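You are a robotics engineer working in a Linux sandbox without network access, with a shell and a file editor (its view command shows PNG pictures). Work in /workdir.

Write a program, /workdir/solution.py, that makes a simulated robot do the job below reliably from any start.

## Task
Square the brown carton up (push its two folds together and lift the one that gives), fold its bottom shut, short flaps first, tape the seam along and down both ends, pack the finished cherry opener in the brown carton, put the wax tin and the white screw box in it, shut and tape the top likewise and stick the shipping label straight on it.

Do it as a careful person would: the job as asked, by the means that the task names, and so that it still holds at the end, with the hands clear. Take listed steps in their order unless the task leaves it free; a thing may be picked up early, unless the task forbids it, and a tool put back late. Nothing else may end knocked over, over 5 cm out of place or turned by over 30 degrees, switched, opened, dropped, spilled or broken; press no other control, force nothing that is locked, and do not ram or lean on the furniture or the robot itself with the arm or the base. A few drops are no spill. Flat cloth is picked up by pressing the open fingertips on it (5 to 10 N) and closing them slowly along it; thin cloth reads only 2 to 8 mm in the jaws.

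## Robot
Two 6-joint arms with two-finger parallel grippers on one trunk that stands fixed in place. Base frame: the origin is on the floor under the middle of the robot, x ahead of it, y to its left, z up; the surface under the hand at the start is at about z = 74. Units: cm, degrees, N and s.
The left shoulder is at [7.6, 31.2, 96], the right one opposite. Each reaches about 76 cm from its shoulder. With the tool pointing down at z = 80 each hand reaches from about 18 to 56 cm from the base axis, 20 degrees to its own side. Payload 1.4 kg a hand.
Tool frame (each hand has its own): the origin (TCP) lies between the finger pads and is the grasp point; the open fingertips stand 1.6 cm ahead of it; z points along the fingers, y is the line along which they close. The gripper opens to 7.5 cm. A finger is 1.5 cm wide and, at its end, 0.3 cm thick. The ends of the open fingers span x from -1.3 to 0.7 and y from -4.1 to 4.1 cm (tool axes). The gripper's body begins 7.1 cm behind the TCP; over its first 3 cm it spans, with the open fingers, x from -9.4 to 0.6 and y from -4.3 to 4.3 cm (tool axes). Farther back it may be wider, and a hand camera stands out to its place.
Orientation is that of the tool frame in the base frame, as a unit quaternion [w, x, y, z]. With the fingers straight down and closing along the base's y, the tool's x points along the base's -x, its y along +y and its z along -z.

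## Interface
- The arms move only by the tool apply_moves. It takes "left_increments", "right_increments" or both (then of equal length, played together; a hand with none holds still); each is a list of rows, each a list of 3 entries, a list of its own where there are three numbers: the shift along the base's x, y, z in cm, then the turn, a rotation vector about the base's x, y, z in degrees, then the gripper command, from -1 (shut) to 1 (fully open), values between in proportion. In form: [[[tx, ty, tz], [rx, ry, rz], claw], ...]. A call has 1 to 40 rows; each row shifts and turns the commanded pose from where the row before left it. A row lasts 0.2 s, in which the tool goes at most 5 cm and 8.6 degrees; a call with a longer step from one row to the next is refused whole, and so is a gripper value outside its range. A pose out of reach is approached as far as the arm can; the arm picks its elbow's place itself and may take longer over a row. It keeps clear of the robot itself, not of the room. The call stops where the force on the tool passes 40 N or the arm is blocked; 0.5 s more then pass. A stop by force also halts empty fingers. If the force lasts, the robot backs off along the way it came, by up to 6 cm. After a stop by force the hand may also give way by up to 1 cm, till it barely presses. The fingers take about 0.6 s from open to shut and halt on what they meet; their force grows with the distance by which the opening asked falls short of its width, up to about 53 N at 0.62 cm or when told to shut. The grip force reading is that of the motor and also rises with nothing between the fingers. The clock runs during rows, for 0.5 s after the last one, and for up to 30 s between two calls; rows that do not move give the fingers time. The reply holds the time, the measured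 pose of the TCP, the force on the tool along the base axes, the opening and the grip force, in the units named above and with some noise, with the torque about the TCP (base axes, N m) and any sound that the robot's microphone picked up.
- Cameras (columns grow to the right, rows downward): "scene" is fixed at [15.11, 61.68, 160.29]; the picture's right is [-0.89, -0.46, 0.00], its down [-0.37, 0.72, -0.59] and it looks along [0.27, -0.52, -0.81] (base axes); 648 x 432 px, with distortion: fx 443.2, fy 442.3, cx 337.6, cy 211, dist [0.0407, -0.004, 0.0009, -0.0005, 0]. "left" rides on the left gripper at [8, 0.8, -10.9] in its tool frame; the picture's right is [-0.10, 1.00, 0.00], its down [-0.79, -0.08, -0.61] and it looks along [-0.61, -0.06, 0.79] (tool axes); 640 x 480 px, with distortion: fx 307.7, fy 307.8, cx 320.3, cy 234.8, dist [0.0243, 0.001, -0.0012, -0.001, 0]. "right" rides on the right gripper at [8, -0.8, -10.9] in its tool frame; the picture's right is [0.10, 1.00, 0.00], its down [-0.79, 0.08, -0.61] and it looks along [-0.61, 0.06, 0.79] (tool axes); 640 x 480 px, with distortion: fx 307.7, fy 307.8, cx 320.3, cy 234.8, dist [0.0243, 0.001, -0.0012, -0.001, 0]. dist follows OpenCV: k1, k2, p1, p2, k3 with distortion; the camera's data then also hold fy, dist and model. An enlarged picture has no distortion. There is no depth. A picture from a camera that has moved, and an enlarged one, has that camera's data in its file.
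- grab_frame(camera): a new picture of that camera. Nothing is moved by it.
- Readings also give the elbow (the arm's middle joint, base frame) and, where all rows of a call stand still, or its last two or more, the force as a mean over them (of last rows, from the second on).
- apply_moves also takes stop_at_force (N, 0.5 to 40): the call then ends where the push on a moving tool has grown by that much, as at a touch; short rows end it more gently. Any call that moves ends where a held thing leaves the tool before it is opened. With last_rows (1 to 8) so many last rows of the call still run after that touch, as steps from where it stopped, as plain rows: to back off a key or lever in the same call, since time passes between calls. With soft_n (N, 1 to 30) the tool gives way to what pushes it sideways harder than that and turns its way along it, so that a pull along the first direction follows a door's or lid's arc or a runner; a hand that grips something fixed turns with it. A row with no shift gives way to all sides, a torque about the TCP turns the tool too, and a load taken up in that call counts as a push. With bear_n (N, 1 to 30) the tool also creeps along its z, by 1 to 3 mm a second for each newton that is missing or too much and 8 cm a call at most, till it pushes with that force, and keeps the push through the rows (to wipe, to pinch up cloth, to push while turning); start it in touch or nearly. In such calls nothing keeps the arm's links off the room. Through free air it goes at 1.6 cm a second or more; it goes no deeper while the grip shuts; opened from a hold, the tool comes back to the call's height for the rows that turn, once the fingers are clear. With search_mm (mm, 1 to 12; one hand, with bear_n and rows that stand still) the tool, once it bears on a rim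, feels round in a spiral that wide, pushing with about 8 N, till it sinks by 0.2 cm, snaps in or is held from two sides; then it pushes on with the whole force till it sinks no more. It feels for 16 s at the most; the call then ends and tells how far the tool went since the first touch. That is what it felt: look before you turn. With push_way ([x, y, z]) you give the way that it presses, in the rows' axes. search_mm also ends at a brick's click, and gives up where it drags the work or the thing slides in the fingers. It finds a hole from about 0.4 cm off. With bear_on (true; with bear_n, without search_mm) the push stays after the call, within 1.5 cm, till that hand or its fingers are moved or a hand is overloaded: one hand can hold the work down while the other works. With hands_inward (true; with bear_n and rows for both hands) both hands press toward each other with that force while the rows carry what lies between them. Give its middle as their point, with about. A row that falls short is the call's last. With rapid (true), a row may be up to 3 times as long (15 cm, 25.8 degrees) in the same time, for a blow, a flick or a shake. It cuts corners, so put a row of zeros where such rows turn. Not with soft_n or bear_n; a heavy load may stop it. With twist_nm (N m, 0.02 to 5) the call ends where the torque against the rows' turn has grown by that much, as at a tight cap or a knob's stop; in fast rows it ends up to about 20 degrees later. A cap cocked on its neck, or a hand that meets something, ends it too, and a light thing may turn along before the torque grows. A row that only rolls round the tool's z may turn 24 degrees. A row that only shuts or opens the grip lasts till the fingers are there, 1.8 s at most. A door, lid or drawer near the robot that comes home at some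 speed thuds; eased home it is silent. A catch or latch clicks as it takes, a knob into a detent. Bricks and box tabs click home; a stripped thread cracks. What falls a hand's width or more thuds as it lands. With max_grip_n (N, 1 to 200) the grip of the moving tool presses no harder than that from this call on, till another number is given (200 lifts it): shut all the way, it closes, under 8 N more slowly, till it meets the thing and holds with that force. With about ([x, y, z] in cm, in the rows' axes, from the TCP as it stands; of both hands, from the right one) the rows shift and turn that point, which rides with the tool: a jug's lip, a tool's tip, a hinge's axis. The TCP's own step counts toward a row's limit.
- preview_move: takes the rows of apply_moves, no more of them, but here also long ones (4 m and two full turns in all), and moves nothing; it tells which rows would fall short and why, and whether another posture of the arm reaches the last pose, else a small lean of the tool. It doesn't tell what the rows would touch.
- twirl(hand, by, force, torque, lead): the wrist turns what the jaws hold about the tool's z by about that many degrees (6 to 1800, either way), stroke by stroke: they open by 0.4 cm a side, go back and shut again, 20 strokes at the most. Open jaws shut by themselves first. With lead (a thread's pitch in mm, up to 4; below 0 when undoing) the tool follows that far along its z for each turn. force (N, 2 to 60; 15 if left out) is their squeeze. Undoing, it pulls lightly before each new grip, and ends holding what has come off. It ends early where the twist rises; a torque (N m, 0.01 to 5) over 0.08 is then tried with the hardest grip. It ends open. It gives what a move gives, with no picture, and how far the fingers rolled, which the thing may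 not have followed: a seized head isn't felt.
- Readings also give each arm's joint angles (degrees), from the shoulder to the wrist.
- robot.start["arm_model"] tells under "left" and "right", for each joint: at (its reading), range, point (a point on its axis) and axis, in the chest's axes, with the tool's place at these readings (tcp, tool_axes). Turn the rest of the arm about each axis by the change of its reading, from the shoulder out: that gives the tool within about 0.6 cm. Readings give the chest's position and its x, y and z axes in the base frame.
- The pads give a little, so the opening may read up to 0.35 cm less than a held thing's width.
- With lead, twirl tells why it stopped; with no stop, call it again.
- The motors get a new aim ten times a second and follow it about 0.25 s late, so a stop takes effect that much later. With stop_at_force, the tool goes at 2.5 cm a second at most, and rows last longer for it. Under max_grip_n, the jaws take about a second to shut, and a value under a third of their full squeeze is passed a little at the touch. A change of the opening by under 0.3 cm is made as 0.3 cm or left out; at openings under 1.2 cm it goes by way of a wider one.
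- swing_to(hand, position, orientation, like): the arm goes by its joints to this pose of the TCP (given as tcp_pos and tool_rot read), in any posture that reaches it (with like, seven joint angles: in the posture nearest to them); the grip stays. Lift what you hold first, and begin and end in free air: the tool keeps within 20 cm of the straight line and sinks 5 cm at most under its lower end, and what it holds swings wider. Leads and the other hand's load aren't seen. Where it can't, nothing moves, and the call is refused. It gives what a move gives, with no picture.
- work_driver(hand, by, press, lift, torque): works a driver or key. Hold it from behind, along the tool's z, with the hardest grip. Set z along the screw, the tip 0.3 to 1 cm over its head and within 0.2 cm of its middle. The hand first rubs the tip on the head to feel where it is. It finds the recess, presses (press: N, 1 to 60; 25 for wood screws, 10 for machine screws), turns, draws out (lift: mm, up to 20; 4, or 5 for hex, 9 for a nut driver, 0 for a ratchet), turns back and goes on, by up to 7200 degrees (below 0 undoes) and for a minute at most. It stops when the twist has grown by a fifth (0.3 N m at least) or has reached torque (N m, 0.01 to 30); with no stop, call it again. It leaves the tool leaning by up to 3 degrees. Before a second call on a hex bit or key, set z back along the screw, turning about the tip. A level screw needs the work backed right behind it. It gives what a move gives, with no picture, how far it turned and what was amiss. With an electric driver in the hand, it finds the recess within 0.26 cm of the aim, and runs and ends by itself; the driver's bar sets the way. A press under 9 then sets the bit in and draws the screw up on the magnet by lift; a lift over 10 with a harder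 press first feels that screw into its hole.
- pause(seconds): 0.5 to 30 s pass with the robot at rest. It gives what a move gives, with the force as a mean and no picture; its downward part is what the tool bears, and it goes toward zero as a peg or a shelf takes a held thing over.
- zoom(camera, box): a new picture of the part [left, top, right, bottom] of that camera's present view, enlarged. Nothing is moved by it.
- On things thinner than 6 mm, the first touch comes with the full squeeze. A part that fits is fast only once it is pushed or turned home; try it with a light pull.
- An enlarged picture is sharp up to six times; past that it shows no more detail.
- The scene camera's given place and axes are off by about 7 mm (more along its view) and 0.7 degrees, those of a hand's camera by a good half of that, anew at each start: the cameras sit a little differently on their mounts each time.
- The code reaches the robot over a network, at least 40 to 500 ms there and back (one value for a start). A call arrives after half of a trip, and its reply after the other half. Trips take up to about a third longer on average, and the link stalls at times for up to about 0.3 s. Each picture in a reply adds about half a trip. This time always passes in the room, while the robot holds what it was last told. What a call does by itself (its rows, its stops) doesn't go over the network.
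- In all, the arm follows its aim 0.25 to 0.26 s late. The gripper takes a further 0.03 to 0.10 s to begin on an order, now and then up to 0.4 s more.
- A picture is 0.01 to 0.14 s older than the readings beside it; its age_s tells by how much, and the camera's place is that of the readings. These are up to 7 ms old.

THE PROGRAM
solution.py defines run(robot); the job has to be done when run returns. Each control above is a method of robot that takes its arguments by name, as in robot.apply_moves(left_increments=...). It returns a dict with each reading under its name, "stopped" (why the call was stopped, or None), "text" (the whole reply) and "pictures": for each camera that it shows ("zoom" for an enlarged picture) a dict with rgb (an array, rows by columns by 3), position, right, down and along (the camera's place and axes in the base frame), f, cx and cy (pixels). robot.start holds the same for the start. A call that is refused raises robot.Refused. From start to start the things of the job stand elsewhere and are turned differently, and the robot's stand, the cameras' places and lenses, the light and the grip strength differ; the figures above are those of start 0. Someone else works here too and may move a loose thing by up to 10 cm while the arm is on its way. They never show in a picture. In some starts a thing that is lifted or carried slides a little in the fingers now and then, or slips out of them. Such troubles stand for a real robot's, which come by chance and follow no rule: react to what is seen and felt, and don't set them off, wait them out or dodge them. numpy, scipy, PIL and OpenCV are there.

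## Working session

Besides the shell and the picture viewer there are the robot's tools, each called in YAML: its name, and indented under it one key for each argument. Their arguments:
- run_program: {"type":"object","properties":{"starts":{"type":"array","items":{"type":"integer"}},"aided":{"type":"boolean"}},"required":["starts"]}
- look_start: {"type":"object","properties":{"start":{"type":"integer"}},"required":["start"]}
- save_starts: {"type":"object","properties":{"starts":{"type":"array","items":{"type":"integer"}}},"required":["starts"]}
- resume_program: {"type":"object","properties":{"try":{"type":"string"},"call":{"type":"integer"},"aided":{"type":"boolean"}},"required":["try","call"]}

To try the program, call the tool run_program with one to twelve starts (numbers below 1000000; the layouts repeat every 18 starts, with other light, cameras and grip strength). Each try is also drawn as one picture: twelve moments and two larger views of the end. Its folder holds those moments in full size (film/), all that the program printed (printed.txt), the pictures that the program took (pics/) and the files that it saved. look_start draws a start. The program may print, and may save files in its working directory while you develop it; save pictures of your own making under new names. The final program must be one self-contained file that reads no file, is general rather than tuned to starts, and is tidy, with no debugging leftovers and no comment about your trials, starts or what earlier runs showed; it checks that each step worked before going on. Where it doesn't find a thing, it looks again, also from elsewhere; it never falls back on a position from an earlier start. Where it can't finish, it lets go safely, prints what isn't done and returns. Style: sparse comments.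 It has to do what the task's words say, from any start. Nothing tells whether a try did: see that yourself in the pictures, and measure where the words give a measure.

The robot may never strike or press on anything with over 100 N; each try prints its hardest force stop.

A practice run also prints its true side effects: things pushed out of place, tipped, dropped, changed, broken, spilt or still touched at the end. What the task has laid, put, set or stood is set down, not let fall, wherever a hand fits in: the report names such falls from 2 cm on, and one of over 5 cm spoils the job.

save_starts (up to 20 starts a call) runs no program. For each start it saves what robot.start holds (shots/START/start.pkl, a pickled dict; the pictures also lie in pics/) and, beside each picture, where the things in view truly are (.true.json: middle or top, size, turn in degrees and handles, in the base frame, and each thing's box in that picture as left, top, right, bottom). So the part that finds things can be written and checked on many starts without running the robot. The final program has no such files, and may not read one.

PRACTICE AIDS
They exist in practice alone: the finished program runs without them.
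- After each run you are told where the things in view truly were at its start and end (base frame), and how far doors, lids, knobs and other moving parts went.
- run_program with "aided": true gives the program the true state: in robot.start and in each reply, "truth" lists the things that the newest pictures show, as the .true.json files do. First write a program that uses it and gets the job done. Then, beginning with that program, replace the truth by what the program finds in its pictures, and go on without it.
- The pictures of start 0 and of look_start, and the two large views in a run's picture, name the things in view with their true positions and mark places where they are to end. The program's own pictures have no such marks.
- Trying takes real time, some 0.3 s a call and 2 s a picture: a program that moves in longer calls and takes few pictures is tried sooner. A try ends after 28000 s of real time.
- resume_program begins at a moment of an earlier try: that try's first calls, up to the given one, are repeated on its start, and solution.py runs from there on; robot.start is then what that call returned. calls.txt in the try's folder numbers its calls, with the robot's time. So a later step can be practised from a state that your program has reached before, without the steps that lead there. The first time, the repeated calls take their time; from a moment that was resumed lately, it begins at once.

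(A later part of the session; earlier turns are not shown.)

```bash
cd /workdir && cat src/40_things.py src/50_eyes.py src/90_job.py
```

```text
# ---------------------------------------------------------------- things

TABLE, TABLE_HALF = 74.0, vec(31.5, 47.3)
TABLE_TOP = block((-90, 150), (-150, 150), (0, TABLE))


def brown(red, yellow, bright):
    return ramp(red + yellow, 0.2, 0.36) * ramp(red, 0.0, 0.08) * ramp(bright, 25, 45)


def cherry(red, yellow, bright):
    return ramp(red, 0.24, 0.32) * ramp(red - 0.7 * yellow, 0, 0.06)


def green(red, yellow, bright):
    return ramp(-red, 0.03, 0.09) * ramp(yellow - red, 0.08, 0.16) * ramp(yellow, -0.08, 0)


def blue(red, yellow, bright):
    return ramp(-red - yellow, 0.25, 0.5) * ramp(-yellow, 0.05, 0.2)


def orange(red, yellow, bright):
    return ramp(yellow, 0.38, 0.5) * ramp(red, 0.16, 0.24)


def lemon(red, yellow, bright):
    return ramp(yellow - 2 * np.abs(red), 0.05, 0.25) * ramp(yellow, 0.25, 0.45)


def white(red, yellow, bright):
    return ramp(-np.abs(red) - np.abs(yellow), -0.24, -0.14) * ramp(bright, 105, 165)


def white_or_blue(red, yellow, bright):
    return (1 - green(red, yellow, bright)) * ramp(-red - yellow, -0.25, -0.12) * ramp(bright + 60 * np.minimum(yellow, 0), 55, 85)


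def on_table(x):
    return at(x[0], x[1], TABLE) @ rz(x[2])


BOARD, FLAT = 0.36, 2
LONG, WIDE, HIGH, FLAP = 30.0, 16.4, 12.1, 8.3
LYING = WIDE / 2 + BOARD


def carton_solids(shear=90, bottom=(0, 0, 0, 0), top=(0, 0, 0, 0)):
    """The carton about its middle, front wall toward -z, bottom toward -x. Flap angles: front, left, back, right."""
    wall, solids = at(0, (WIDE * sincos(shear)[1] - LONG) / 2, -WIDE / 2), []
    for i, (length, bend) in enumerate(((LONG, 180 - shear), (WIDE, shear)) * 2):
        half = HIGH / 2 - BOARD * (i % 2)
        solids.append(block((-HIGH / 2, HIGH / 2), (-0.1, length + 0.1), (-BOARD, 0), wall))
        for end, angles in ((-1, bottom), (1, top)):
            solids.append(block((0, end * FLAP), (0.15, length - 0.15), (-BOARD / 2, BOARD / 2),
                                wall @ at(end * half, 0, -BOARD / 2) @ ry(-end * angles[i])))
        wall = wall @ at(y=length) @ rx(bend)
    return solids


# The gun lying on its side plate: the roller stands on the origin, the handle points toward -x.
GUN_RISE, HANDLE_Y = 2.9, 3.45
HANDLE = prism([(HANDLE_Y + y, GUN_RISE + z) for s in (1, -1) for y, z in s * vec([1.1, 0.7, -0.7, -1.1], [1.45, 1.85, 1.85, 1.45])],
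               -29.4, -16.8, rz(90) @ rx(90))
ROLL, HUB, ROLLER = drum(-10.6, 5.95, 5.4, 0.5, 5.3), drum(-10.6, 5.95, 3.4, 5.3, 5.4), drum(0, 0, 1.2, 0.5, 5.3, 10)
LEADER = prism([(-6.3, 9.1), (-6.4, 9), (-1.1, -0.5), (-1, -0.4)], 0.5, 5.3)

OPENER_SIDE = np.array([(-13.9, 3), (-13, 5.5), (-11, 6.6), (-8, 7.25), (-5, 7), (-2, 6.3), (1, 5.1), (3.5, 3.9),
                        (5.3, 2.55), (10, 2.45), (11.5, 3.3), (13, 3.1), (13.8, 2)])
OPENER = [prism(np.vstack([part, part[::-1] * (1, -1)]), 0, 1.9) for part in (OPENER_SIDE[:9], OPENER_SIDE[8:10], OPENER_SIDE[9:])]
TIN_HIGH = 2.2
TIN, BOX = drum(0, 0, 2.5, 0, TIN_HIGH), block((-2.75, 2.75), (-2, 2), (0, 2))
LABEL_RISE = 7.5
LABEL = block((-5.7, 5.7), (-3.8, 3.8), (LABEL_RISE, LABEL_RISE + 0.02))

# looks: solids by colour; mark: what is searched for first, and at which height; bulk: what the arms keep off.
Kind = namedtuple("Kind", "looks mark yaws bulk")
KINDS = {
    "table": Kind({green: [block(*np.outer(TABLE_HALF, (-1, 1)), (-0.02, 0))]}, None, [0],
                  [block((-150, 60), (-90, -47.3), (-60, 150)), block((32, 60), (-90, 90), (-60, 150)),
                   block((-14, 60), (47.3, 120), (-60, 16.5)), block((12, 60), (49, 120), (0, 34))]),
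    "leaflet": Kind({white: [block((0, 0.3), (-21, 21), (0, 29.7), ry(27))]}, (white, [block((0, 2.5), (-21, 21), (0, 1))], 0),
                    np.arange(-24, 25, 3), [block((0, 12), (-21, 21), (0, 29.7), ry(27))]),
    "gun": Kind({blue: [HANDLE, HUB], orange: [ROLL]}, (blue, [HANDLE, HUB], 4.8), np.arange(0, 360, 5),
                [HANDLE, block((-6, 1.2), (-1.2, 4), (0, 5.8))]
                + [block((-5, 5), (-2.7, 2.7), (0, 5.4), at(-10.6, 5.95) @ rz(angle)) for angle in (0, 60, 120)]),
    "opener": Kind({brown: OPENER}, None, np.arange(0, 360, 6), OPENER + [block((-6, -1), (-6.6, 6.6), (0, 4.1))]),
    "tin": Kind({lemon: [TIN]}, None, [0], [TIN]),
    "label": Kind({white: [LABEL]}, None, np.arange(-60, 61, 6), [LABEL]),
    "box": Kind({white_or_blue: [BOX]}, (white_or_blue, [BOX], 1), np.arange(0, 180, 15), [BOX]),
}
FEEDER = block((-3.3, 8.5), (-6, 6), (0, LABEL_RISE))


# ---------------------------------------------------------------- looking

# Varied postures of the right arm that face the table; the left arm takes their mirror images.
SURVEY = np.array([(7, 2, 116, 60, 11, -50), (66, -11, 153, -4, -43, -75), (50, 32, 79, 60, -9, 6),
                   (64, 25, 88, 78, -21, 99), (-4, -20, 152, 37, 56, 46), (0, -38, 116, 79, 31, 26)])
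UNSEEN = [block((0, 100), (-60, 60), (0, 84)), block((48, 100), (-36, 31), (0, 101)), block((27, 100), (35, 90), (0, 95)),
          block((52, 100), (38, 90), (0, 108)), block((-90, 100), (-90, -42.5), (0, 200))]


class Eyes(Motion):
    """Finds things with the hand cameras."""

    def __init__(self, robot):
        super().__init__(robot)
        for arm in self.arms:
            arm.camera = inv(arm.pose) @ View(robot.start["pictures"][arm.name]).pose
            arm.cast = np.zeros(2)
        self.place = {}

    def snap(self, arm):
        time.sleep(0.25)  # pictures are older than the readings, so let the arm come to rest
        view = View(self.robot.grab_frame(camera=arm.name)["pictures"][arm.name], arm.cast)
        other = self.other(arm)
        view.arm, view.raw, view.opening, view.other = arm, arm.raw, arm.opening, (other.raw, other.opening)
        self.orient(view)
        return view

    def orient(self, view, show_load=False):
        """Place a view's camera and hide what the robot covers in it."""
        arm, other = view.arm, self.other(view.arm)
        hand = arm.tool(view.raw + arm.offset)
        view.pose = hand @ arm.camera
        raw, opening = view.other
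        centres, radii = other.balls(raw + other.offset, opening)
        covers = np.arange(BARE_ARM if show_load else len(radii))
        if show_load and other.load:
            covers = covers[norm(centres[covers] - pos(view.pose), axis=1) < norm(pos(other.pose - view.pose)) + 2]
        view.hidden = view.rim | view.paint(placed(hand, hand_solids(view.opening)) + [PLATFORM], 4)
        view.hidden |= view.paint_balls(centres[covers], radii[covers])

    def find_fingertips(self, arm, views):
        """Set the camera's colour cast by the grey gripper, and its place by the two open fingertips."""
        arm.cast += np.median([[tone[420:, 250:390].mean() for tone in view.tones()[:2]] for view in views], 0)
        light = np.sort([view.rgb.max(2) for view in views], 0)[-3:].mean(0)
        view, tips = views[0], vec(0.35, [-4, 4], 1.6)
        view.pose, rays = arm.camera, []
        for u, v in view.project(tips).astype(int):
            patch = light[v - 50:v + 50, u - 60:u + 60]
            dark = patch < (np.percentile(patch, 2) + np.percentile(patch, 50)) / 2
            _, parts = cv2.connectedComponents(cv2.morphologyEx(dark.astype(np.uint8), cv2.MORPH_OPEN, np.ones((3, 3))))
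            finger = np.argwhere(parts == np.bincount(parts[-1], dark[-1]).argmax())[:, ::-1]
            rays.append(view.ray(finger[finger[:, 1] < finger[:, 1].min() + 3].mean(0) + (u - 60, v - 50)))
        depths = np.linalg.lstsq(vec(-rays[0], rays[1]), tips[1] - tips[0], rcond=None)[0]
        moved = (tips - rays * depths[:, None]).mean(0) - pos(arm.camera)
        if norm(moved) < 2:
            arm.camera = at(*moved) @ arm.camera
        self.orient(view)

    def calibrate(self, views):
        """Find the flat carton, and with it how each arm and camera truly stands."""
        for arm in self.arms:
            self.find_fingertips(arm, [view for view in views if view.arm is arm])
        for view in views:
            self.orient(view)
        flat, cameras = carton_solids(FLAT), [arm.camera for arm in self.arms]

        def model(x):
            for arm, camera, own in zip(self.arms, cameras, x[3:].reshape(2, -1)):
                arm.offset, arm.base, arm.camera = own[:6].copy(), at(*own[6:9]), turn(own[9:]) @ camera
            for view in views:
                view.pose = view.arm.tool(view.raw + view.arm.offset) @ view.arm.camera
            return {brown: placed(on_table(x) @ at(z=LYING), flat)}

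        place = search(views, brown, flat, TABLE, (5, 90), (-60, 50), np.arange(-44, 45, 4), count=1, cell=1.0)[0]
        spread = np.r_[4, 4, 5, np.tile([2] * 6 + [0.5] * 6, 2)]
        x, match = fit(views, model, np.r_[place, np.zeros(24)], spread, (48, 36, 24, 14, 8, 5, 4))
        if match < 0.6:
            raise Trouble("the flat carton was not found")
        for view in views:
            self.orient(view)
        return x[:3]

    def viewpoint(self, arm, points, span=(22, 34), way=EZ, cone=40, skip=()):
        """A hand pose whose camera sees some points, above the fingers, from about a given direction."""
        count, draw, points = 3000, self.random, np.atleast_2d(points)
        target = points.mean(0)
        out = unit(unit(way) + unit(draw.randn(count, 3)) * sincos(cone)[0] * draw.rand(count, 1) ** 0.4)
        eyes = target + out * draw.uniform(*span, (count, 1))
        facing = rz(np.degrees(np.arctan2(out[:, 1], out[:, 0]))) @ ry(180 + np.degrees(np.arccos(out[:, 2])))
        cameras = at(*eyes.T) @ facing @ rz(draw.uniform(0, 360, count)) @ rx(-19 if len(points) == 1 else -12)
        poses = cameras @ inv(arm.camera)
        rating = self.rate(arm, poses, room=4)
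        sight = target + (eyes - target)[:, None] * np.linspace(0.2, 1, 12)[:, None]
        for solid in [PLATFORM] + [s for name, solids in self.room.items() if name not in skip for s in solids]:
            rating[distance(sight, solid).min(1) < 1.5] *= 0.3
        x, y, z = apply(inv(cameras), points).T
        framed = ((np.abs(x) < 0.95 * z) & (np.abs(y + 0.23 * z) < 0.47 * z)).mean(0)
        merit = rating + 2 * out @ unit(way) + 4 * framed - norm(arm.solve(poses)[0] - arm.q, axis=1) / 400
        if rating.max() < 0.15:
            raise Trouble(f"the {arm.name} camera cannot be brought there")
        return poses[np.argmax(merit - 9 * (rating < 0.15))]

    def look(self, arm, target, *where, **how):
        self.travel(arm, self.viewpoint(arm, target, *where, **how))
        arm.idle = not arm.load
        return self.snap(arm)

    def note(self, name, pose):
        self.place[name] = pose
        self.room[name] = placed(pose, KINDS[name].bulk)

    def locate(self, name, views, middle, reach, least=0.5):
        """Note where a thing lies within a region of the table; False if the views do not show it there."""
        kind = KINDS[name]
        colour, solids = next(iter(kind.looks.items()))
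        colour, solids, height = kind.mark or (colour, solids, corners(solids)[:, 2].max())
        taken = [s for other, parts in self.room.items() if other not in (name, "top", "table", "feeder", "unseen") for s in parts]
        xs, ys = vec(middle[:2] - reach, middle[:2] + reach)
        places = [vec(*pos(self.place[name])[:2], yaw(self.place[name]))] if name in self.place else []
        fits = [fit(views, lambda x: {c: placed(on_table(x), parts) for c, parts in kind.looks.items()},
                    place, (2, 2, 10 if len(kind.yaws) > 1 else 0.5), (18, 12, 8, 5, 4))
                for place in places + search(views, colour, solids, TABLE + height, xs, ys, kind.yaws, taken)]
        place, match = max(fits, key=lambda f: f[1])
        if match > least:
            self.note(name, on_table(place))
        return match > least

    def find(self, name, arm):
        """Look at a thing's last place, then ever farther round."""
        table = pos(self.place["table"])
        last = pos(self.place.get(name, self.place["table"]) @ at(*corners(KINDS[name].bulk).mean(0)))
        targets = [last] * 2 + sorted(table + vec(*grid([-14, 16], [-34, 0, 34]), 2), key=lambda p: norm(p - last))
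        for k, target in enumerate(targets):
            eye = arm if k < 2 or abs(target[1]) < 20 else self.arms[int(target[1] < 0)]
            try:
                view = self.look(eye, target, (22, 34) if k == 0 else (32, 48), EZ - 0.2 * k % 0.6 * EX, 50, (name, "feeder"))
            except Trouble:
                continue
            if self.locate(name, [view], target, 30, 0.55):
                return self.place[name]
        raise Trouble(f"the {name} was not found")

    def find_table(self, views):
        """Things cover most of the table, so start from how far its colour extends."""
        points = vec(*np.meshgrid(np.arange(5, 100, 0.5), np.arange(-70, 70, 0.5)), TABLE)
        share, count = shown(views, green, points)
        (_, right), (far, left) = np.percentile(points[share * count > 1.5, :2], (0.5, 99.5), axis=0)
        place, match = fit(views, lambda x: {green: placed(on_table(x), KINDS["table"].looks[green])},
                           (far - TABLE_HALF[0], (left + right) / 2, 0), (4, 2, 2), (30, 18, 12, 8, 5))
        if match < 0.15:
            raise Trouble("the table's edges were not found")
        self.note("table", on_table(place))

    def survey(self):
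        self.room, views = {"unseen": UNSEEN, "top": [TABLE_TOP]}, []
        for arm in self.arms:
            self.rest(arm)
        for arm in self.arms:
            for q in SURVEY * vec(-arm.side, 1, 1, 1, -arm.side, -arm.side):
                self.travel(arm, arm.tool(q))
                views.append(self.snap(arm))
            for x in (36, 64):
                views.append(self.look(arm, vec(x, 35 * arm.side - 4, TABLE), (36, 50), cone=50, skip=("unseen",)))
            self.rest(arm)
        carton = self.calibrate(views)
        self.room["carton"] = placed(on_table(carton) @ at(z=LYING), carton_solids(FLAT))
        self.find_table(views)
        found = {name: self.locate(name, views, pos(self.place["table"]), TABLE_HALF + 1, 0.45) for name in list(KINDS)[1:]}
        if found["leaflet"]:
            del self.room["unseen"]
        for name in found:
            if not found[name]:
                self.find(name, self.left)
        self.room.pop("unseen", None)
        self.room["feeder"] = placed(self.place["label"], [FEEDER])
        return carton




class Job(Labelling):
    @property
    def troubles(self):
        return Trouble, self.robot.Refused

    def steps(self):
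        return [("look round", self.look_round), ("square the carton up", self.square_up),
                ("turn its bottom up", lambda: self.turn_carton(1)),
                ("fold the bottom's short flaps", self.fold_short_flaps),
                ("fold the bottom's long flaps", self.fold_long_flaps),
                ("tape the bottom", self.tape_seam), ("turn the carton upright", self.turn_upright),
                ("pack the opener", lambda: self.pack("opener")), ("put the tin in", lambda: self.pack("tin")),
                ("put the screw box in", lambda: self.pack("box")),
                ("fold the top's short flaps", self.fold_short_flaps),
                ("fold the top's long flaps", self.fold_long_flaps),
                ("tape the top", self.tape_seam), ("stick the label on", self.stick_label)]

    def work(self, first=0):
        steps = self.steps()
        for k in range(first, len(steps)):
            try:
                self.attempt(k, steps[k][1])
            except self.troubles as trouble:
                print(f"Stopped: {trouble}. Not done: " + "; ".join(name for name, _ in steps[k:]) + ".")
                break
        self.clear_hands()

    def clear_hands(self):
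        """Set down whatever is still held and draw both arms away."""
        for arm in self.arms:
            if arm.load:
                name = arm.load.name
                spots = at(*grid(*[np.arange(-12, 13, 3)] * 2))
                with suppress(*self.troubles):
                    if name == "gun":
                        self.bring_gun(ON_TABLE)
                    else:
                        self.put(arm, spots @ self.place[name], norm(pos(spots), axis=1) / 20)
        for arm in self.arms * 2:
            with suppress(*self.troubles):
                self.rest(arm)

    def attempt(self, k, step):
        for left in reversed(range(6)):
            try:
                return step()
            except self.troubles as trouble:
                self.back_off(trouble)
                if not left:
                    raise

    def back_off(self, trouble):
        """Stop pushing, free the empty hands, and draw each back where it is most in the clear."""
        for arm in self.arms:
            arm.relax()
            if self.has_lost(arm) or isinstance(trouble, Slipped) and arm.opening < 0.5:
                arm.load = None
            if not arm.load:
                arm.width = min(arm.opening + 2, OPEN)
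        with suppress(*self.troubles):
            self.move(*[arm.way(arm.goal) for arm in self.arms], step=0.5)
        for arm in self.arms:
            ways = at(*(unit(self.random.randn(200, 1, 3) + EZ) * np.c_[[1, 2.5, 4]]).transpose(2, 0, 1)) @ arm.pose
            with suppress(*self.troubles):
                if self.rate(arm, arm.pose[None])[0] < 0.5:
                    self.move(arm.way(ways[self.rate(arm, ways, 4).sum(1).argmax()]), step=1)
                self.anchor(arm)


def run(robot):
    Job(robot).work()
```

```bash
cd /workdir && cat dev/x2.py; echo ------; cat dev/x.py; echo ------; cat dev/probes.py; echo -----; cat dev/build.py; echo ----; cat dev/ed.py; cat dev/dg
```

```text
once(0)
def ex(s):
    t=true_carton(s)
    if not t: return ''
    p=apply(inv(on_table(t[0])@at(z=RISE[s.turns]+HIGH/2))@s.left.pose,TIP); g=apply(inv(s.mouth)@s.left.goal,TIP)
    return f'r{np.hypot(p[0]+LYING,p[2]):.1f} a{np.degrees(np.arctan2(p[0]+LYING,p[2])):.0f}'
tracing(['crease'],1,ex)
@wrap(Job,'confirm_carton')
def _(go,s): go(); say('hand z',s.left.goal[:3,2],'x',s.left.goal[:3,0])
CREASE[2]=(0,2,5,8,9,9,8,9)
------
once(5)
------
def tr(n):
    t=DEV.truth.get(n); return t if t and t.get('call',0)>=DEV.calls-4 else None
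def true_carton(job):
    c=tr('brown carton')
    if not c: return None
    now=lambda n:(tr('brown carton '+n) or {}).get('now',np.nan)
    f=tr('brown carton front top flap'); g=tr('brown carton front bottom flap')
    ax=-vec(*f['axis']) if f else vec(*g['axis']) if g else None
    y=np.degrees(np.arctan2(-ax[0],ax[1])) if ax is not None else c['yaw']+90
    sh=np.nanmean([now('left wall'),now('right wall'),180-now('back wall')]) if any(tr('brown carton '+w+' wall') for w in('left','right','back')) else 90
    P=getattr(job,'G',HERE)@at(*c['centre'])@rz(y)@at(job.turns*8.38,-8.2*sincos(sh)[1])
    return np.r_[pos(P)[:2],yaw(P),sh,[now(f'{w} {"top" if job.sealed else "bottom"} flap') for w in('front','left','back','right')]],c['tilt'],c['centre'][2]
def wrap(cls,name):
    def deco(f):
        old=getattr(cls,name); setattr(cls,name,lambda s,*a,**k: f(lambda: old(s,*a,**k),s,*a,**k))
    return deco
def ints(a): return ' '.join('?' if x!=x else str(int(round(x))) for x in a)
@wrap(Job,'look_round')
def _(go,s):
    go(); c=DEV.truth.get('brown carton')
    if c: s.G=on_table(s.state)@inv(on_table((*c['centre'][:2],c['yaw']+90))@at(y=-8.2))
    say('found',s.state[:3],*[f'{n[:3]} {thing_error(s,n)}' for n in s.place if n!='table'])
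TRUE={'leaflet':('leaflet',rz(90)@at(-9.65)),'gun':('blue tape gun',at(14.1,-5.1)),'opener':('finished cherry opener',rz(180)),'tin':('wax tin',HERE),'label':('shipping label',rz(90)),'box':('white screw box',HERE)}
def thing_error(s,n):
    t=DEV.truth.get(TRUE[n][0])
    if not t or not hasattr(s,'G'): return ints((*pos(s.place[n])[:2],yaw(s.place[n])))
    e=inv(s.G@on_table((*t['centre'][:2],t['yaw']))@TRUE[n][1])@s.place[n]
    return f'{e[0,3]:.1f},{e[1,3]:.1f},{0 if n=="tin" else (yaw(e)+90)%180-90:.0f}'
DEV.fits=[]
@wrap(Job,'fit_carton')
def _(go,s,*a,**k): r=go(); DEV.fits.append(r); return r
@wrap(Job,'see_carton')
def _(go,s,*a,**k):
    DEV.fits.clear(); was=s.state.copy()
    try: return go()
    finally:
        t=true_carton(s)
        if DEV.fits: say(f' #{DEV.calls} see k{s.turns}',s.state[:3],ints(s.state[3:]),'d',(s.state-was)[:3],f'm{max(f[1] for f in DEV.fits):.2f}/{len(DEV.fits)}',*(('| e',(s.state-t[0])[:3],ints(t[0][3:]),'tilt',t[1]) if t else ()))
@wrap(Job,'confirm_carton')
def _(go,s):
    DEV.fits.clear()
    try: go()
    finally:
        for x,m in DEV.fits[-1:]:
            if m<.6 or norm((x-s.state)[:2])>.7: say(f' #{DEV.calls} confirm',(x-s.state)[:4],m)
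def tracing(names,n=8,extra=None):
    old=Motion.send
    def send(s,commands,*lead,**o):
        if not any(f.name in names for f in traceback.extract_stack()) or sys._getframe(1).f_code.co_name=='travel': return old(s,commands,*lead,**o)
        for i in range(0,len(next(iter(commands.values()))),n):
            old(s,{a:P[i:i+n] for a,P in commands.items()},*lead,**o); s.robot.grab_frame(camera='scene'); t=true_carton(s)
            say(f'  #{DEV.calls}',*[x for a in commands for x in (a.name[0],apply(a.pose,a.point),ints(a.felt()))],'|',*((t[0][:3],ints(t[0][3:]),t[1]) if t else ()),extra(s) if extra else '')
    Motion.send=send
@wrap(Job,'back_off')
def _(go,s,e):
    say(f' #{DEV.calls} !!',e,'<'.join(x.name for x in traceback.extract_tb(e.__traceback__)[:0:-1] if x.name not in('_','<lambda>','take','send'))); go()
def true_gun(s,arm):
    """true roller centre and the error of the believed one, in the mouth frame"""
    g=tr('blue tape gun')
    if not g or not arm.load or arm.load.name!='gun': return ''
    G=arm.pose@arm.load.pose; c=apply(s.G,vec(*g['centre'])); d=unit(c-apply(s.G,vec(*g['handles'][0])))
    R=turn(np.degrees(np.cross(along(G,unit(vec(9.34,1.7,0))),d)))@G
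    t=apply(inv(s.mouth),c+along(R,vec(14.1,-5.1,0))); return f'roller {t} e {apply(inv(s.mouth)@G,GUN_RISE*EZ)-t}'
@wrap(Job,'see_load')
def _(go,s,arm,v):
    was=arm.load.pose; go(); d=arm.load.pose@inv(was); say(f' #{DEV.calls} load {arm.name[0]}',pos(d),rotvec(d),f'm{DEV.match:.2f}',true_gun(s,arm))
def fit(*a,old=fit,**k):
    r=old(*a,**k); DEV.match=r[1]; return r
DEV.rolls=False
@wrap(Job,'rips')
def _(go,s,*w):
    r=go(); a=w[0][0]; DEV.ripped+='R' if r else '.'
    if DEV.rolls: s.robot.grab_frame(camera='scene'); say(f'  #{DEV.calls}',r,'goal',apply(inv(s.mouth)@a.goal,a.point),true_gun(s,a),ints(a.felt()))
    return r
@wrap(Job,'lay_strip')
def _(go,s,a):
    DEV.ripped=''
    try: go()
    finally: say(f' #{DEV.calls} strip',a.name,DEV.ripped)
@wrap(Job,'see_tape')
def _(go,s): go(); say(f' #{DEV.calls} tape',*[''.join('_' if b else 'T' for b in v) for v in s.bare.values()])
@wrap(Job,'locate')
def _(go,s,n,v,*a):
    r=go()
    if len(v)<5: say(f' #{DEV.calls} locate',n,r and thing_error(s,n))
    return r
def once(n=0):
    left=[n]
    @wrap(Job,'back_off')
    def _(go,s,e):
        go(); left[0]-=1
        if left[0]<0: raise SystemExit

def inside(s,n):
    s.robot.grab_frame(camera='scene'); t=DEV.truth.get(TRUE[n][0])
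    return (f"{apply(inv(on_table(s.state))@s.G,vec(*t['centre']))} yaw {t['yaw']-s.state[2]:.0f} tilt {t['tilt']} age {DEV.calls-t['call']}" if t and hasattr(s,'G') else '')
@wrap(Job,'pick')
def _(go,s,a,n,*r):
    g=go(); say(f' #{DEV.calls} picked {n} {a.name[0]} t{np.degrees(np.arccos(-g[2,2])):.0f} y{yaw(g):.0f} w{a.opening}',ints(a.felt()),pos(a.pose-a.goal)); return g
@wrap(Job,'pack')
def _(go,s,n): go(); say(f' #{DEV.calls} packed',pos(s.packed[n]),round(yaw(s.packed[n])),inside(s,n) if DEV.truth else '')

@wrap(Job,'see_label')
def _(go,s):
    r=go(); t=tr('shipping label'); c=DEV.truth.get('brown carton'); say(f' #{DEV.calls} label',r,f'm{DEV.match:.2f}',*((apply(inv(s.mouth)@s.G,vec(*t['centre'])),t['yaw']-c['yaw']-90,t['tilt']) if t else ())); return r
-----
"""build.py [final] [extra.py ...] [from=RUN:START:STEP] [stop=K] [v]"""
import sys,glob,pickle,base64,zlib,os
src=''.join(open(f).read() for f in sorted(glob.glob('/workdir/src/[0-9]*.py')))
A=sys.argv[1:]
if 'final' not in A:
    src="import os; os.environ['OPENBLAS_NUM_THREADS']='1'; "+src+open('/workdir/dev/hooks.py').read()
    if os.path.exists('/workdir/dev/probes.py'): src+=open('/workdir/dev/probes.py').read()
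    for a in A:
        if a.endswith('.py'): src+=open('/workdir/dev/'+a).read()
        if a=='v': src+='DEV.verbose=True\n'
        if a.startswith('stop='): src+=f'DEV.stop={a[5:]}\n'
        if a.startswith('from='):
            r,s,k=a[5:].split(':'); d=f'{int(r):03d}_start{s}'; st=pickle.load(open(f'/workdir/runs/{d}/step{int(k):02d}.pkl','rb'))
            src+=f'DEV.resume=pickle.loads(zlib.decompress(base64.b64decode({base64.b64encode(zlib.compress(pickle.dumps(st)))!r})))\n'; print('resume',d,'call',st[1])
compile(src,'s','exec'); open('/workdir/solution.py','w').write(src); print(len(src.splitlines()),'lines')
import subprocess
r=subprocess.run(['/workdir/dev/py','-c','''
import runpy,ast,builtins
G=runpy.run_path("/workdir/solution.py"); T=ast.parse(open("/workdir/solution.py").read())
N=list(ast.walk(T))
known=set(G)|set(dir(builtins))|{n.id for n in N if isinstance(n,ast.Name) and not isinstance(n.ctx,ast.Load)}|{n.arg for n in N if isinstance(n,ast.arg)}|{getattr(n,"name",0) for n in N}
bad={n.id for n in N if isinstance(n,ast.Name)}-known
A={n.attr for n in N if isinstance(n,ast.Attribute) and isinstance(n.ctx,ast.Store)}|set(dir(G["Job"]))|set(dir(G["Arm"]))|set(dir(G["View"]))
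bad|={n.attr for n in N if isinstance(n,ast.Attribute) and getattr(n.value,"id",0) in("self","arm")}-A
if bad: print("UNDEFINED",bad)
'''],capture_output=True,text=True); print((r.stdout+r.stderr)[-600:],end='')
----
import glob
def F(k): return glob.glob(f'/workdir/src/{k}_*.py')[0] if isinstance(k,int) else '/workdir/dev/'+k
def sub(k,a,b,all=False):
    s=open(F(k)).read(); assert s.count(a)==1 or (all and a in s),(k,s.count(a),a); open(F(k),'w').write(s.replace(a,b))
def redef(k,name,text):
    """replace a def (method or function) by name"""
    import re
    s=open(F(k)).read(); m=re.search(r'^( *)def '+name+r'\(.*\n(?:(?:\1 +.*)?\n)*',s,re.M); assert m,name
    old=m.group(0); tail=old[len(old.rstrip('\n')):]
    open(F(k),'w').write(s[:m.start()]+(text.strip('\n')+tail if text else '')+s[m.end():])
#!/usr/bin/env python3
"""dg [run]: anomalies only"""
import sys,glob,re,os
r=int(sys.argv[1]) if len(sys.argv)>1 else int(sorted(os.listdir('/workdir/runs'))[-1][:3])
for d in sorted(glob.glob(f'/workdir/runs/{r:03d}_*'),key=lambda d:int(re.findall(r'start(\d+)',d)[0])):
    print('---',d[14:]); step=''
    for l in open(d+'/printed.txt'):
        l=l.strip(); keep=True
        if not l: continue
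        if l.startswith('==') and 'end' not in l[:7]: step=l.split()[1]; continue
        num=lambda p:[float(x) for x in re.search(p+r' \[([^\]]*)\]',l).group(1).split()] if re.search(p+r' \[([^\]]*)\]',l) else [0,0,0]
        if ' see k' in l:
            m,n=re.search(r' m([\d.]+)/(\d+)',l).groups(); d_,e=num(' d'),num(r'\| e'); keep=float(m)<.76 or max(map(abs,d_[:2]))>4.5 or abs(d_[2])>9 or max(map(abs,e[:2]))>1.3 or abs(e[2])>3
        elif ' confirm' in l: keep=False
        elif ' load ' in l: keep=float(re.search(r' m([\d.]+)',l).group(1))<.55 or max(map(abs,num(r'\]')))>8 or max(map(abs,num(' e')))>1.5
        elif ' strip ' in l: keep=l.split()[-1].count('.')>3
        elif ' tape ' in l: keep=l.count('_') not in(0,18)
        elif ' locate ' in l: keep='False' in l or (',' in l and max(abs(float(x)) for x in l.split()[-1].split(',')[:2])>1.3)
        elif ' picked ' in l: keep=False
        elif ' packed ' in l: keep='tilt' in l and 'tilt 0' not in l
        elif l.startswith('found'): keep=any(abs(float(x))>2 for x in re.findall(r'(-?\d+\.\d),',l))
        elif re.match(r'#\d+ ((rip|snap),? )+send',l): keep=False
        elif '!! stopped' in l: l=re.sub(r'stopped in.*one ','',l)
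        if keep: print(step,l[:170])
```

```bash
cd /workdir && ls runs | tail -5; for r in 085 086 087; do echo == $r; cut -c1-150 runs/${r}_*/printed.txt | grep ' r[0-9]' | sed -E 's/ r \[.*\| / | /' | head -24; done; cat dev/tx.py | head -20
```

```text
084_start6
084_start7
085_start2
086_start2
087_start2
== 085
== 086
#141 l [27.6 -0.2 101. ] 0 0 1 | [37.7 -0.2 -2. ] 88 0 96 53 98 90 r6.7 a-13 goal a87 push 0 0 -9
#143 l [29.4 -0.4 101.3] 2 0 -1 | [37.7 -0.4 -2.5] 88 7 96 53 98 90 r6.9 a2 goal a87 push 0 0 -9
#145 l [31.7 -0.1 100.9] 7 -1 -4 | [37.5 -0.2 -4.8] 89 25 96 53 98 91 r7.1 a23 goal a87 push 0 0 -9
#147 l [37.1 -0.3 99.1] 4 -1 -4 | [35.7 0.2 -4.8] 88 26 96 54 98 90 r11.0 a65 goal a87 push 0 0 -9
#149 l [35.9 -0.2 96.4] 3 0 -4 | [35.8 0.2 -4.8] 88 26 96 74 98 90 r9.0 a77 goal a87 push 0 0 -9
#151 l [34. 1.4 92.3] 0 -1 -3 | [36.7 0.2 -6. ] 88 25 96 59 98 90 r6.2 a110 goal a87 push 0 0 -9
#153 l [34. 1.4 92.3] 0 -1 -3 | [36.7 0.2 -6. ] 88 25 96 59 98 90 r6.2 a110 goal a87 push 0 0 -9
#156 l [35.1 0.1 98.8] 0 0 0 | [36.7 0.2 -6. ] 88 25 96 53 98 90 r8.3 a58 goal a39 push 0 0 0
#158 l [35.3 -0.5 101.6] 0 0 0 | [36.7 0.2 -6. ] 88 25 96 53 98 90 r10.3 a45 goal a39 push 0 0 0
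== 087
#141 | [37.7 -0.2 -2. ] 88 0 96 53 98 90 r7.6 a-31
#143 l [26. 0.2 100.8] 0 0 0 | [37.7 -0.2 -2. ] 88 0 96 53 98 90 r7.1 a-26
#145 l [26.9 0.3 101. ] 0 -1 -1 | [37.7 -0.2 -2. ] 88 0 96 53 98 90 r7.0 a-19
#147 l [27.8 0.1 101. ] 0 -1 -1 | [37.7 -0.2 -2. ] 88 0 96 53 98 90 r6.7 a-12
#149 l [28.4 0.2 101. ] 0 -1 -1 | [37.8 -0.3 -2. ] 88 0 96 53 98 90 r6.7 a-8
#151 l [28.6 0.2 101. ] 1 -1 0 | [37.8 -0.3 -2. ] 88 2 96 53 98 90 r6.7 a-6
#153 l [29.1 0.1 101. ] 2 -1 -1 | [37.7 -0.3 -2.5] 88 6 96 53 98 90 r6.6 a-0
#155 l [29.7 0.2 101. ] 4 -1 -2 | [37.7 -0.2 -2.5] 88 10 96 53 98 90 r6.6 a5
#157 l [30.2 0.2 100.9] 5 -1 -3 | [37.7 -0.3 -3.1] 88 14 96 53 98 90 r6.6 a9
#159 l [30.7 0.3 100.7] 5 -1 -3 | [37.6 -0.2 -3.1] 88 18 96 53 98 90 r6.5 a15
#161 l [31.1 0.3 100.5] 6 -1 -4 | [37.6 -0.2 -3.1] 88 21 96 53 98 90 r6.5 a19
#163 l [31.5 0.3 100.4] 7 -1 -5 | [37.6 -0.2 -3.1] 88 26 96 53 98 90 r6.4 a22
#165 l [33. 0.2 99.4] 7 0 -6 | [37.5 -0.2 -3.1] 88 44 96 53 98 90 r6.4 a39
#167 l [34.6 0.1 98.7] 6 0 -5 | [36.8 -0.2 -4.2] 88 61 96 53 98 90 r7.6 a56
#169 l [36. 0.4 97.6] 5 0 -4 | [35.5 0.1 -6.6] 88 34 96 53 98 90 r9.5 a71
#171 l [36.5 0.6 97.2] 4 -1 -5 | [35.6 0.1 -6.6] 88 34 96 56 98 90 r9.8 a74
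#173 l [36. 0.7 96.1] 4 -1 -4 | [35.7 0. -6.6] 88 34 96 64 98 90 r8.9 a79
#175 l [35.6 0.7 95.2] 3 -1 -3 | [35.8 0. -6.6] 88 34 96 71 98 90 r8.3 a84
#177 l [35.4 0.8 94.5] 2 -1 -3 | [35.9 0. -6.6] 88 34 96 76 98 90 r7.9 a89
#179 l [35.3 0.7 94.4] 1 -1 -6 | [35.9 0.1 -6.6] 88 33 96 76 98 90 r7.8 a90
#181 l [34.9 0.7 94.4] 0 -2 -9 | [35.5 0.1 -6.6] 88 34 96 76 98 90 r7.8 a90
#183 l [34.9 0.7 94.4] 0 -2 -9 | [35.5 0.1 -6.6] 88 34 96 76 98 90 r7.8 a90
#185 l [34.9 0.7 94.4] 0 -2 -9 | [35.5 0.1 -6.6] 88 34 96 76 98 90 r7.8 a90
#188 l [34.3 1.1 94.3] 0 0 -1 | [35.9 0.2 -6. ] 88 28 96 53 98 90 r6.9 a90
"""tx.py run start from to: replies"""
exec(open('/workdir/dev/lib.py').read())
np.set_printoptions(precision=1)
r,s,a,b=sys.argv[1:5]
for c,n,rep in records(rundir(r,s)):
    if int(a)<=c<=int(b) and n!='grab_frame':
        print(c,n[:5],f"t{rep['t']:.0f}",*[f"{h[0]} {np.array(rep[h+'_tcp_pos'])} q {ints(rep[h+'_joint angles'])} lag {ints(joints(k,S)[0]-joints(k,at(*rep[h+'_tcp_pos'])@turn(np.degrees(Rotation.from_quat(np.roll(rep[h+'_tool_rot'],-1)).as_rotvec())))[0])} F {ints(rep[h+'_force'])} o{rep[h+'_opening']} g{rep[h+'_grip_force']:.0f} |" for h,k,S in zip(('left','right'),(1,-1),rep.get('sent',[HERE]*2)) if len(sys.argv)<6 or h[0]==sys.argv[5]],rep['stopped'] or '',rep.get('heard',''))
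```

```bash
cd /workdir && dev/py dev/tx.py 87 2 152 172 | sed -E 's/ q [^l]*lag/ lag/g; s/ o[0-9.]+ g[0-9-]+//g' | cut -c1-170
```

```text
152 apply t343 l [ 29.7   0.8 102.5] lag 1 0 1 -3 2 1 F -5 1 -1 | r [47.1 -1.6 93.9] lag 1 0 0 3 1 0 F -1 0 -1 |  
154 apply t344 l [ 30.3   0.9 102.4] lag 1 1 0 -4 3 1 F -9 3 0 | r [47.  -1.6 93.9] lag 1 0 1 4 2 0 F 4 -1 0 |  
156 apply t346 l [ 30.9   0.9 102.3] lag 1 1 1 -5 3 2 F -10 2 0 | r [46.9 -1.6 93.9] lag 1 0 1 5 2 0 F 6 -1 0 |  
158 apply t347 l [ 31.4   1.  102.1] lag 1 1 1 -6 4 2 F -8 3 2 | r [46.8 -1.6 93.9] lag 1 0 1 6 3 0 F 8 0 0 |  
160 apply t348 l [ 31.9   1.  101.9] lag 1 2 0 -6 5 2 F -7 0 3 | r [46.7 -1.6 94. ] lag 1 0 1 7 3 0 F 8 0 -1 |  
162 apply t350 l [ 32.3   1.  101.7] lag 2 2 0 -7 6 2 F -9 1 5 | r [46.7 -1.6 94. ] lag 2 0 1 8 4 0 F 11 0 -1 |  
164 apply t352 l [ 33.8   1.  100.7] lag 2 2 0 -7 7 3 F -8 2 5 | r [46.5 -1.6 93.9] lag 2 0 1 9 4 0 F 6 -1 -2 |  
166 apply t353 l [ 35.3   0.9 100. ] lag 2 1 1 -6 6 2 F -7 2 5 | r [46.2 -1.7 93.9] lag 2 0 2 8 4 0 F 5 0 -1 |  
168 apply t354 l [36.6  1.1 98.9] lag 1 1 1 -5 4 2 F -8 2 1 | r [45.5 -1.8 93.9] lag 2 0 1 7 4 0 F 3 -1 0 |  
170 apply t356 l [37.1  1.3 98.5] lag 1 1 1 -4 3 2 F -2 -3 7 | r [44.9 -1.6 94. ] lag 1 0 1 4 3 0 F 12 1 0 |  
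172 apply t357 l [36.6  1.4 97.5] lag 1 1 1 -4 3 1 F -8 1 3 | r [45.  -1.6 93.9] lag 1 0 0 4 2 0 F 5 0 0 |  
```

```bash
cd /workdir && ls -t dev/*.py /tmp/*.py | head -12; grep -l "0.08" dev/*.py /tmp/*.py
```

```text
dev/t2.py
/tmp/q.py
dev/x2.py
dev/ckpt.py
/tmp/e1.py
dev/lib.py
dev/probes.py
dev/t3.py
/tmp/e.py
dev/cases.py
dev/harvest.py
dev/t.py
dev/com.py
dev/vis.py
```

```bash
cd /workdir && cat dev/t2.py; echo; echo -----; cat /tmp/q.py
```

```text
exec(open('/workdir/dev/lib.py').read())
def pic(r,s,c):
    P={c:p['file'] for c,n,r in records(rundir(r,s))[1:] for p in r['pictures'].values()}; return cv2.imread(P[min(P,key=lambda k:abs(k-c))])[...,::-1]
mont([pic(84,*a) for a in ((4,409),(5,423),(4,419),(7,416),(7,426),(5,257))],3,420)

-----
import numpy as np
n=400; rad=np.radians
def sim(lead=10,b=0,gain=.08,want=7,N0=1,r0=6.3,steps=24,up=.7,useslid=1):
    R=np.random.RandomState(0)
    k=R.uniform(.8,1.25,n); ex,ez,ep=R.randn(3,n)*[[.5],[.4],[.5]]; bx,bz,bp=R.randn(3,n)*[[.6],[1],[.6]]; mu=R.uniform(.33,.45,n); kx=R.uniform(.8,1.5,n); kz=R.uniform(1.5,3,n)
    th=np.zeros(n); r=r0+ez; s=np.zeros(n); off=np.zeros(n,bool); Nmax=0; rmax=r; F=N0+0*th; last=0*th; done=0*th; m=0*th; slid=0*th
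    for j in range(steps):
        cmd=np.minimum(m+lead,90); d=rad(np.minimum(cmd+b,90))
        fx0,fz0=F*np.cos(d),F*np.sin(d); rc=np.interp(cmd,(45,90),(r0,5.2)); gx,gz=rc*np.sin(rad(cmd))+ex+slid,rc*np.cos(rad(cmd))+ez
        for i in range(400):
            S,C=np.sin(rad(th)),np.cos(rad(th)); fx=fx0+bx+kx*(gx-r*S-s); fz=fz0+bz+kz*(r*C-gz); fp=np.maximum(fx0+bp+1.2*(s-ep),0)
            N=np.maximum(fx*C+fz*S,0); T=fx*S-fz*C; tau=k*np.interp(th,(0,26,45,63,77,90),(0,54,58,50,38,33))
            th=np.where(off,th,np.clip(th+.03*np.maximum(N*r-tau,0),0,90)); r=np.clip(r+.05*np.sign(T)*np.maximum(abs(T)-mu*N,0),.5,9); off|=r>8.1
            d=fx-fp; s=s+.05*np.sign(d)*np.maximum(abs(d)-.25*(1.5+np.maximum(fz,0)),0)
        Nmax=np.maximum(Nmax,N*~off*(th<88)); rmax=np.maximum(rmax,r)
        slid=(s-ep)*useslid; m=np.degrees(np.arctan2(r*np.sin(rad(th))+s-ex-slid,r*np.cos(rad(th))-ez))
        F=np.where(m>72,F,np.clip(F+np.minimum(gain*(want-(m-last))*(j>0),up),0,13)); last=m; done+=m<72
    return f'off {np.mean(off&(th<85)):.2f} stuck {np.mean(~off&(th<80)):.2f} N95 {np.percentile(Nmax,95):.1f} r95 {np.percentile(rmax,95):.1f} r5 {np.percentile(r,5):.1f} steps {np.median(done)}'
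for lead,b in((12,0),(15,0),(10,5),(18,-5)):
    for r0 in (5.9,6.3):
        print(lead,b,r0,sim(lead,b,.08,9,6,r0,useslid=0),'|',sim(lead,b,.06,9,5,r0,useslid=0))
```

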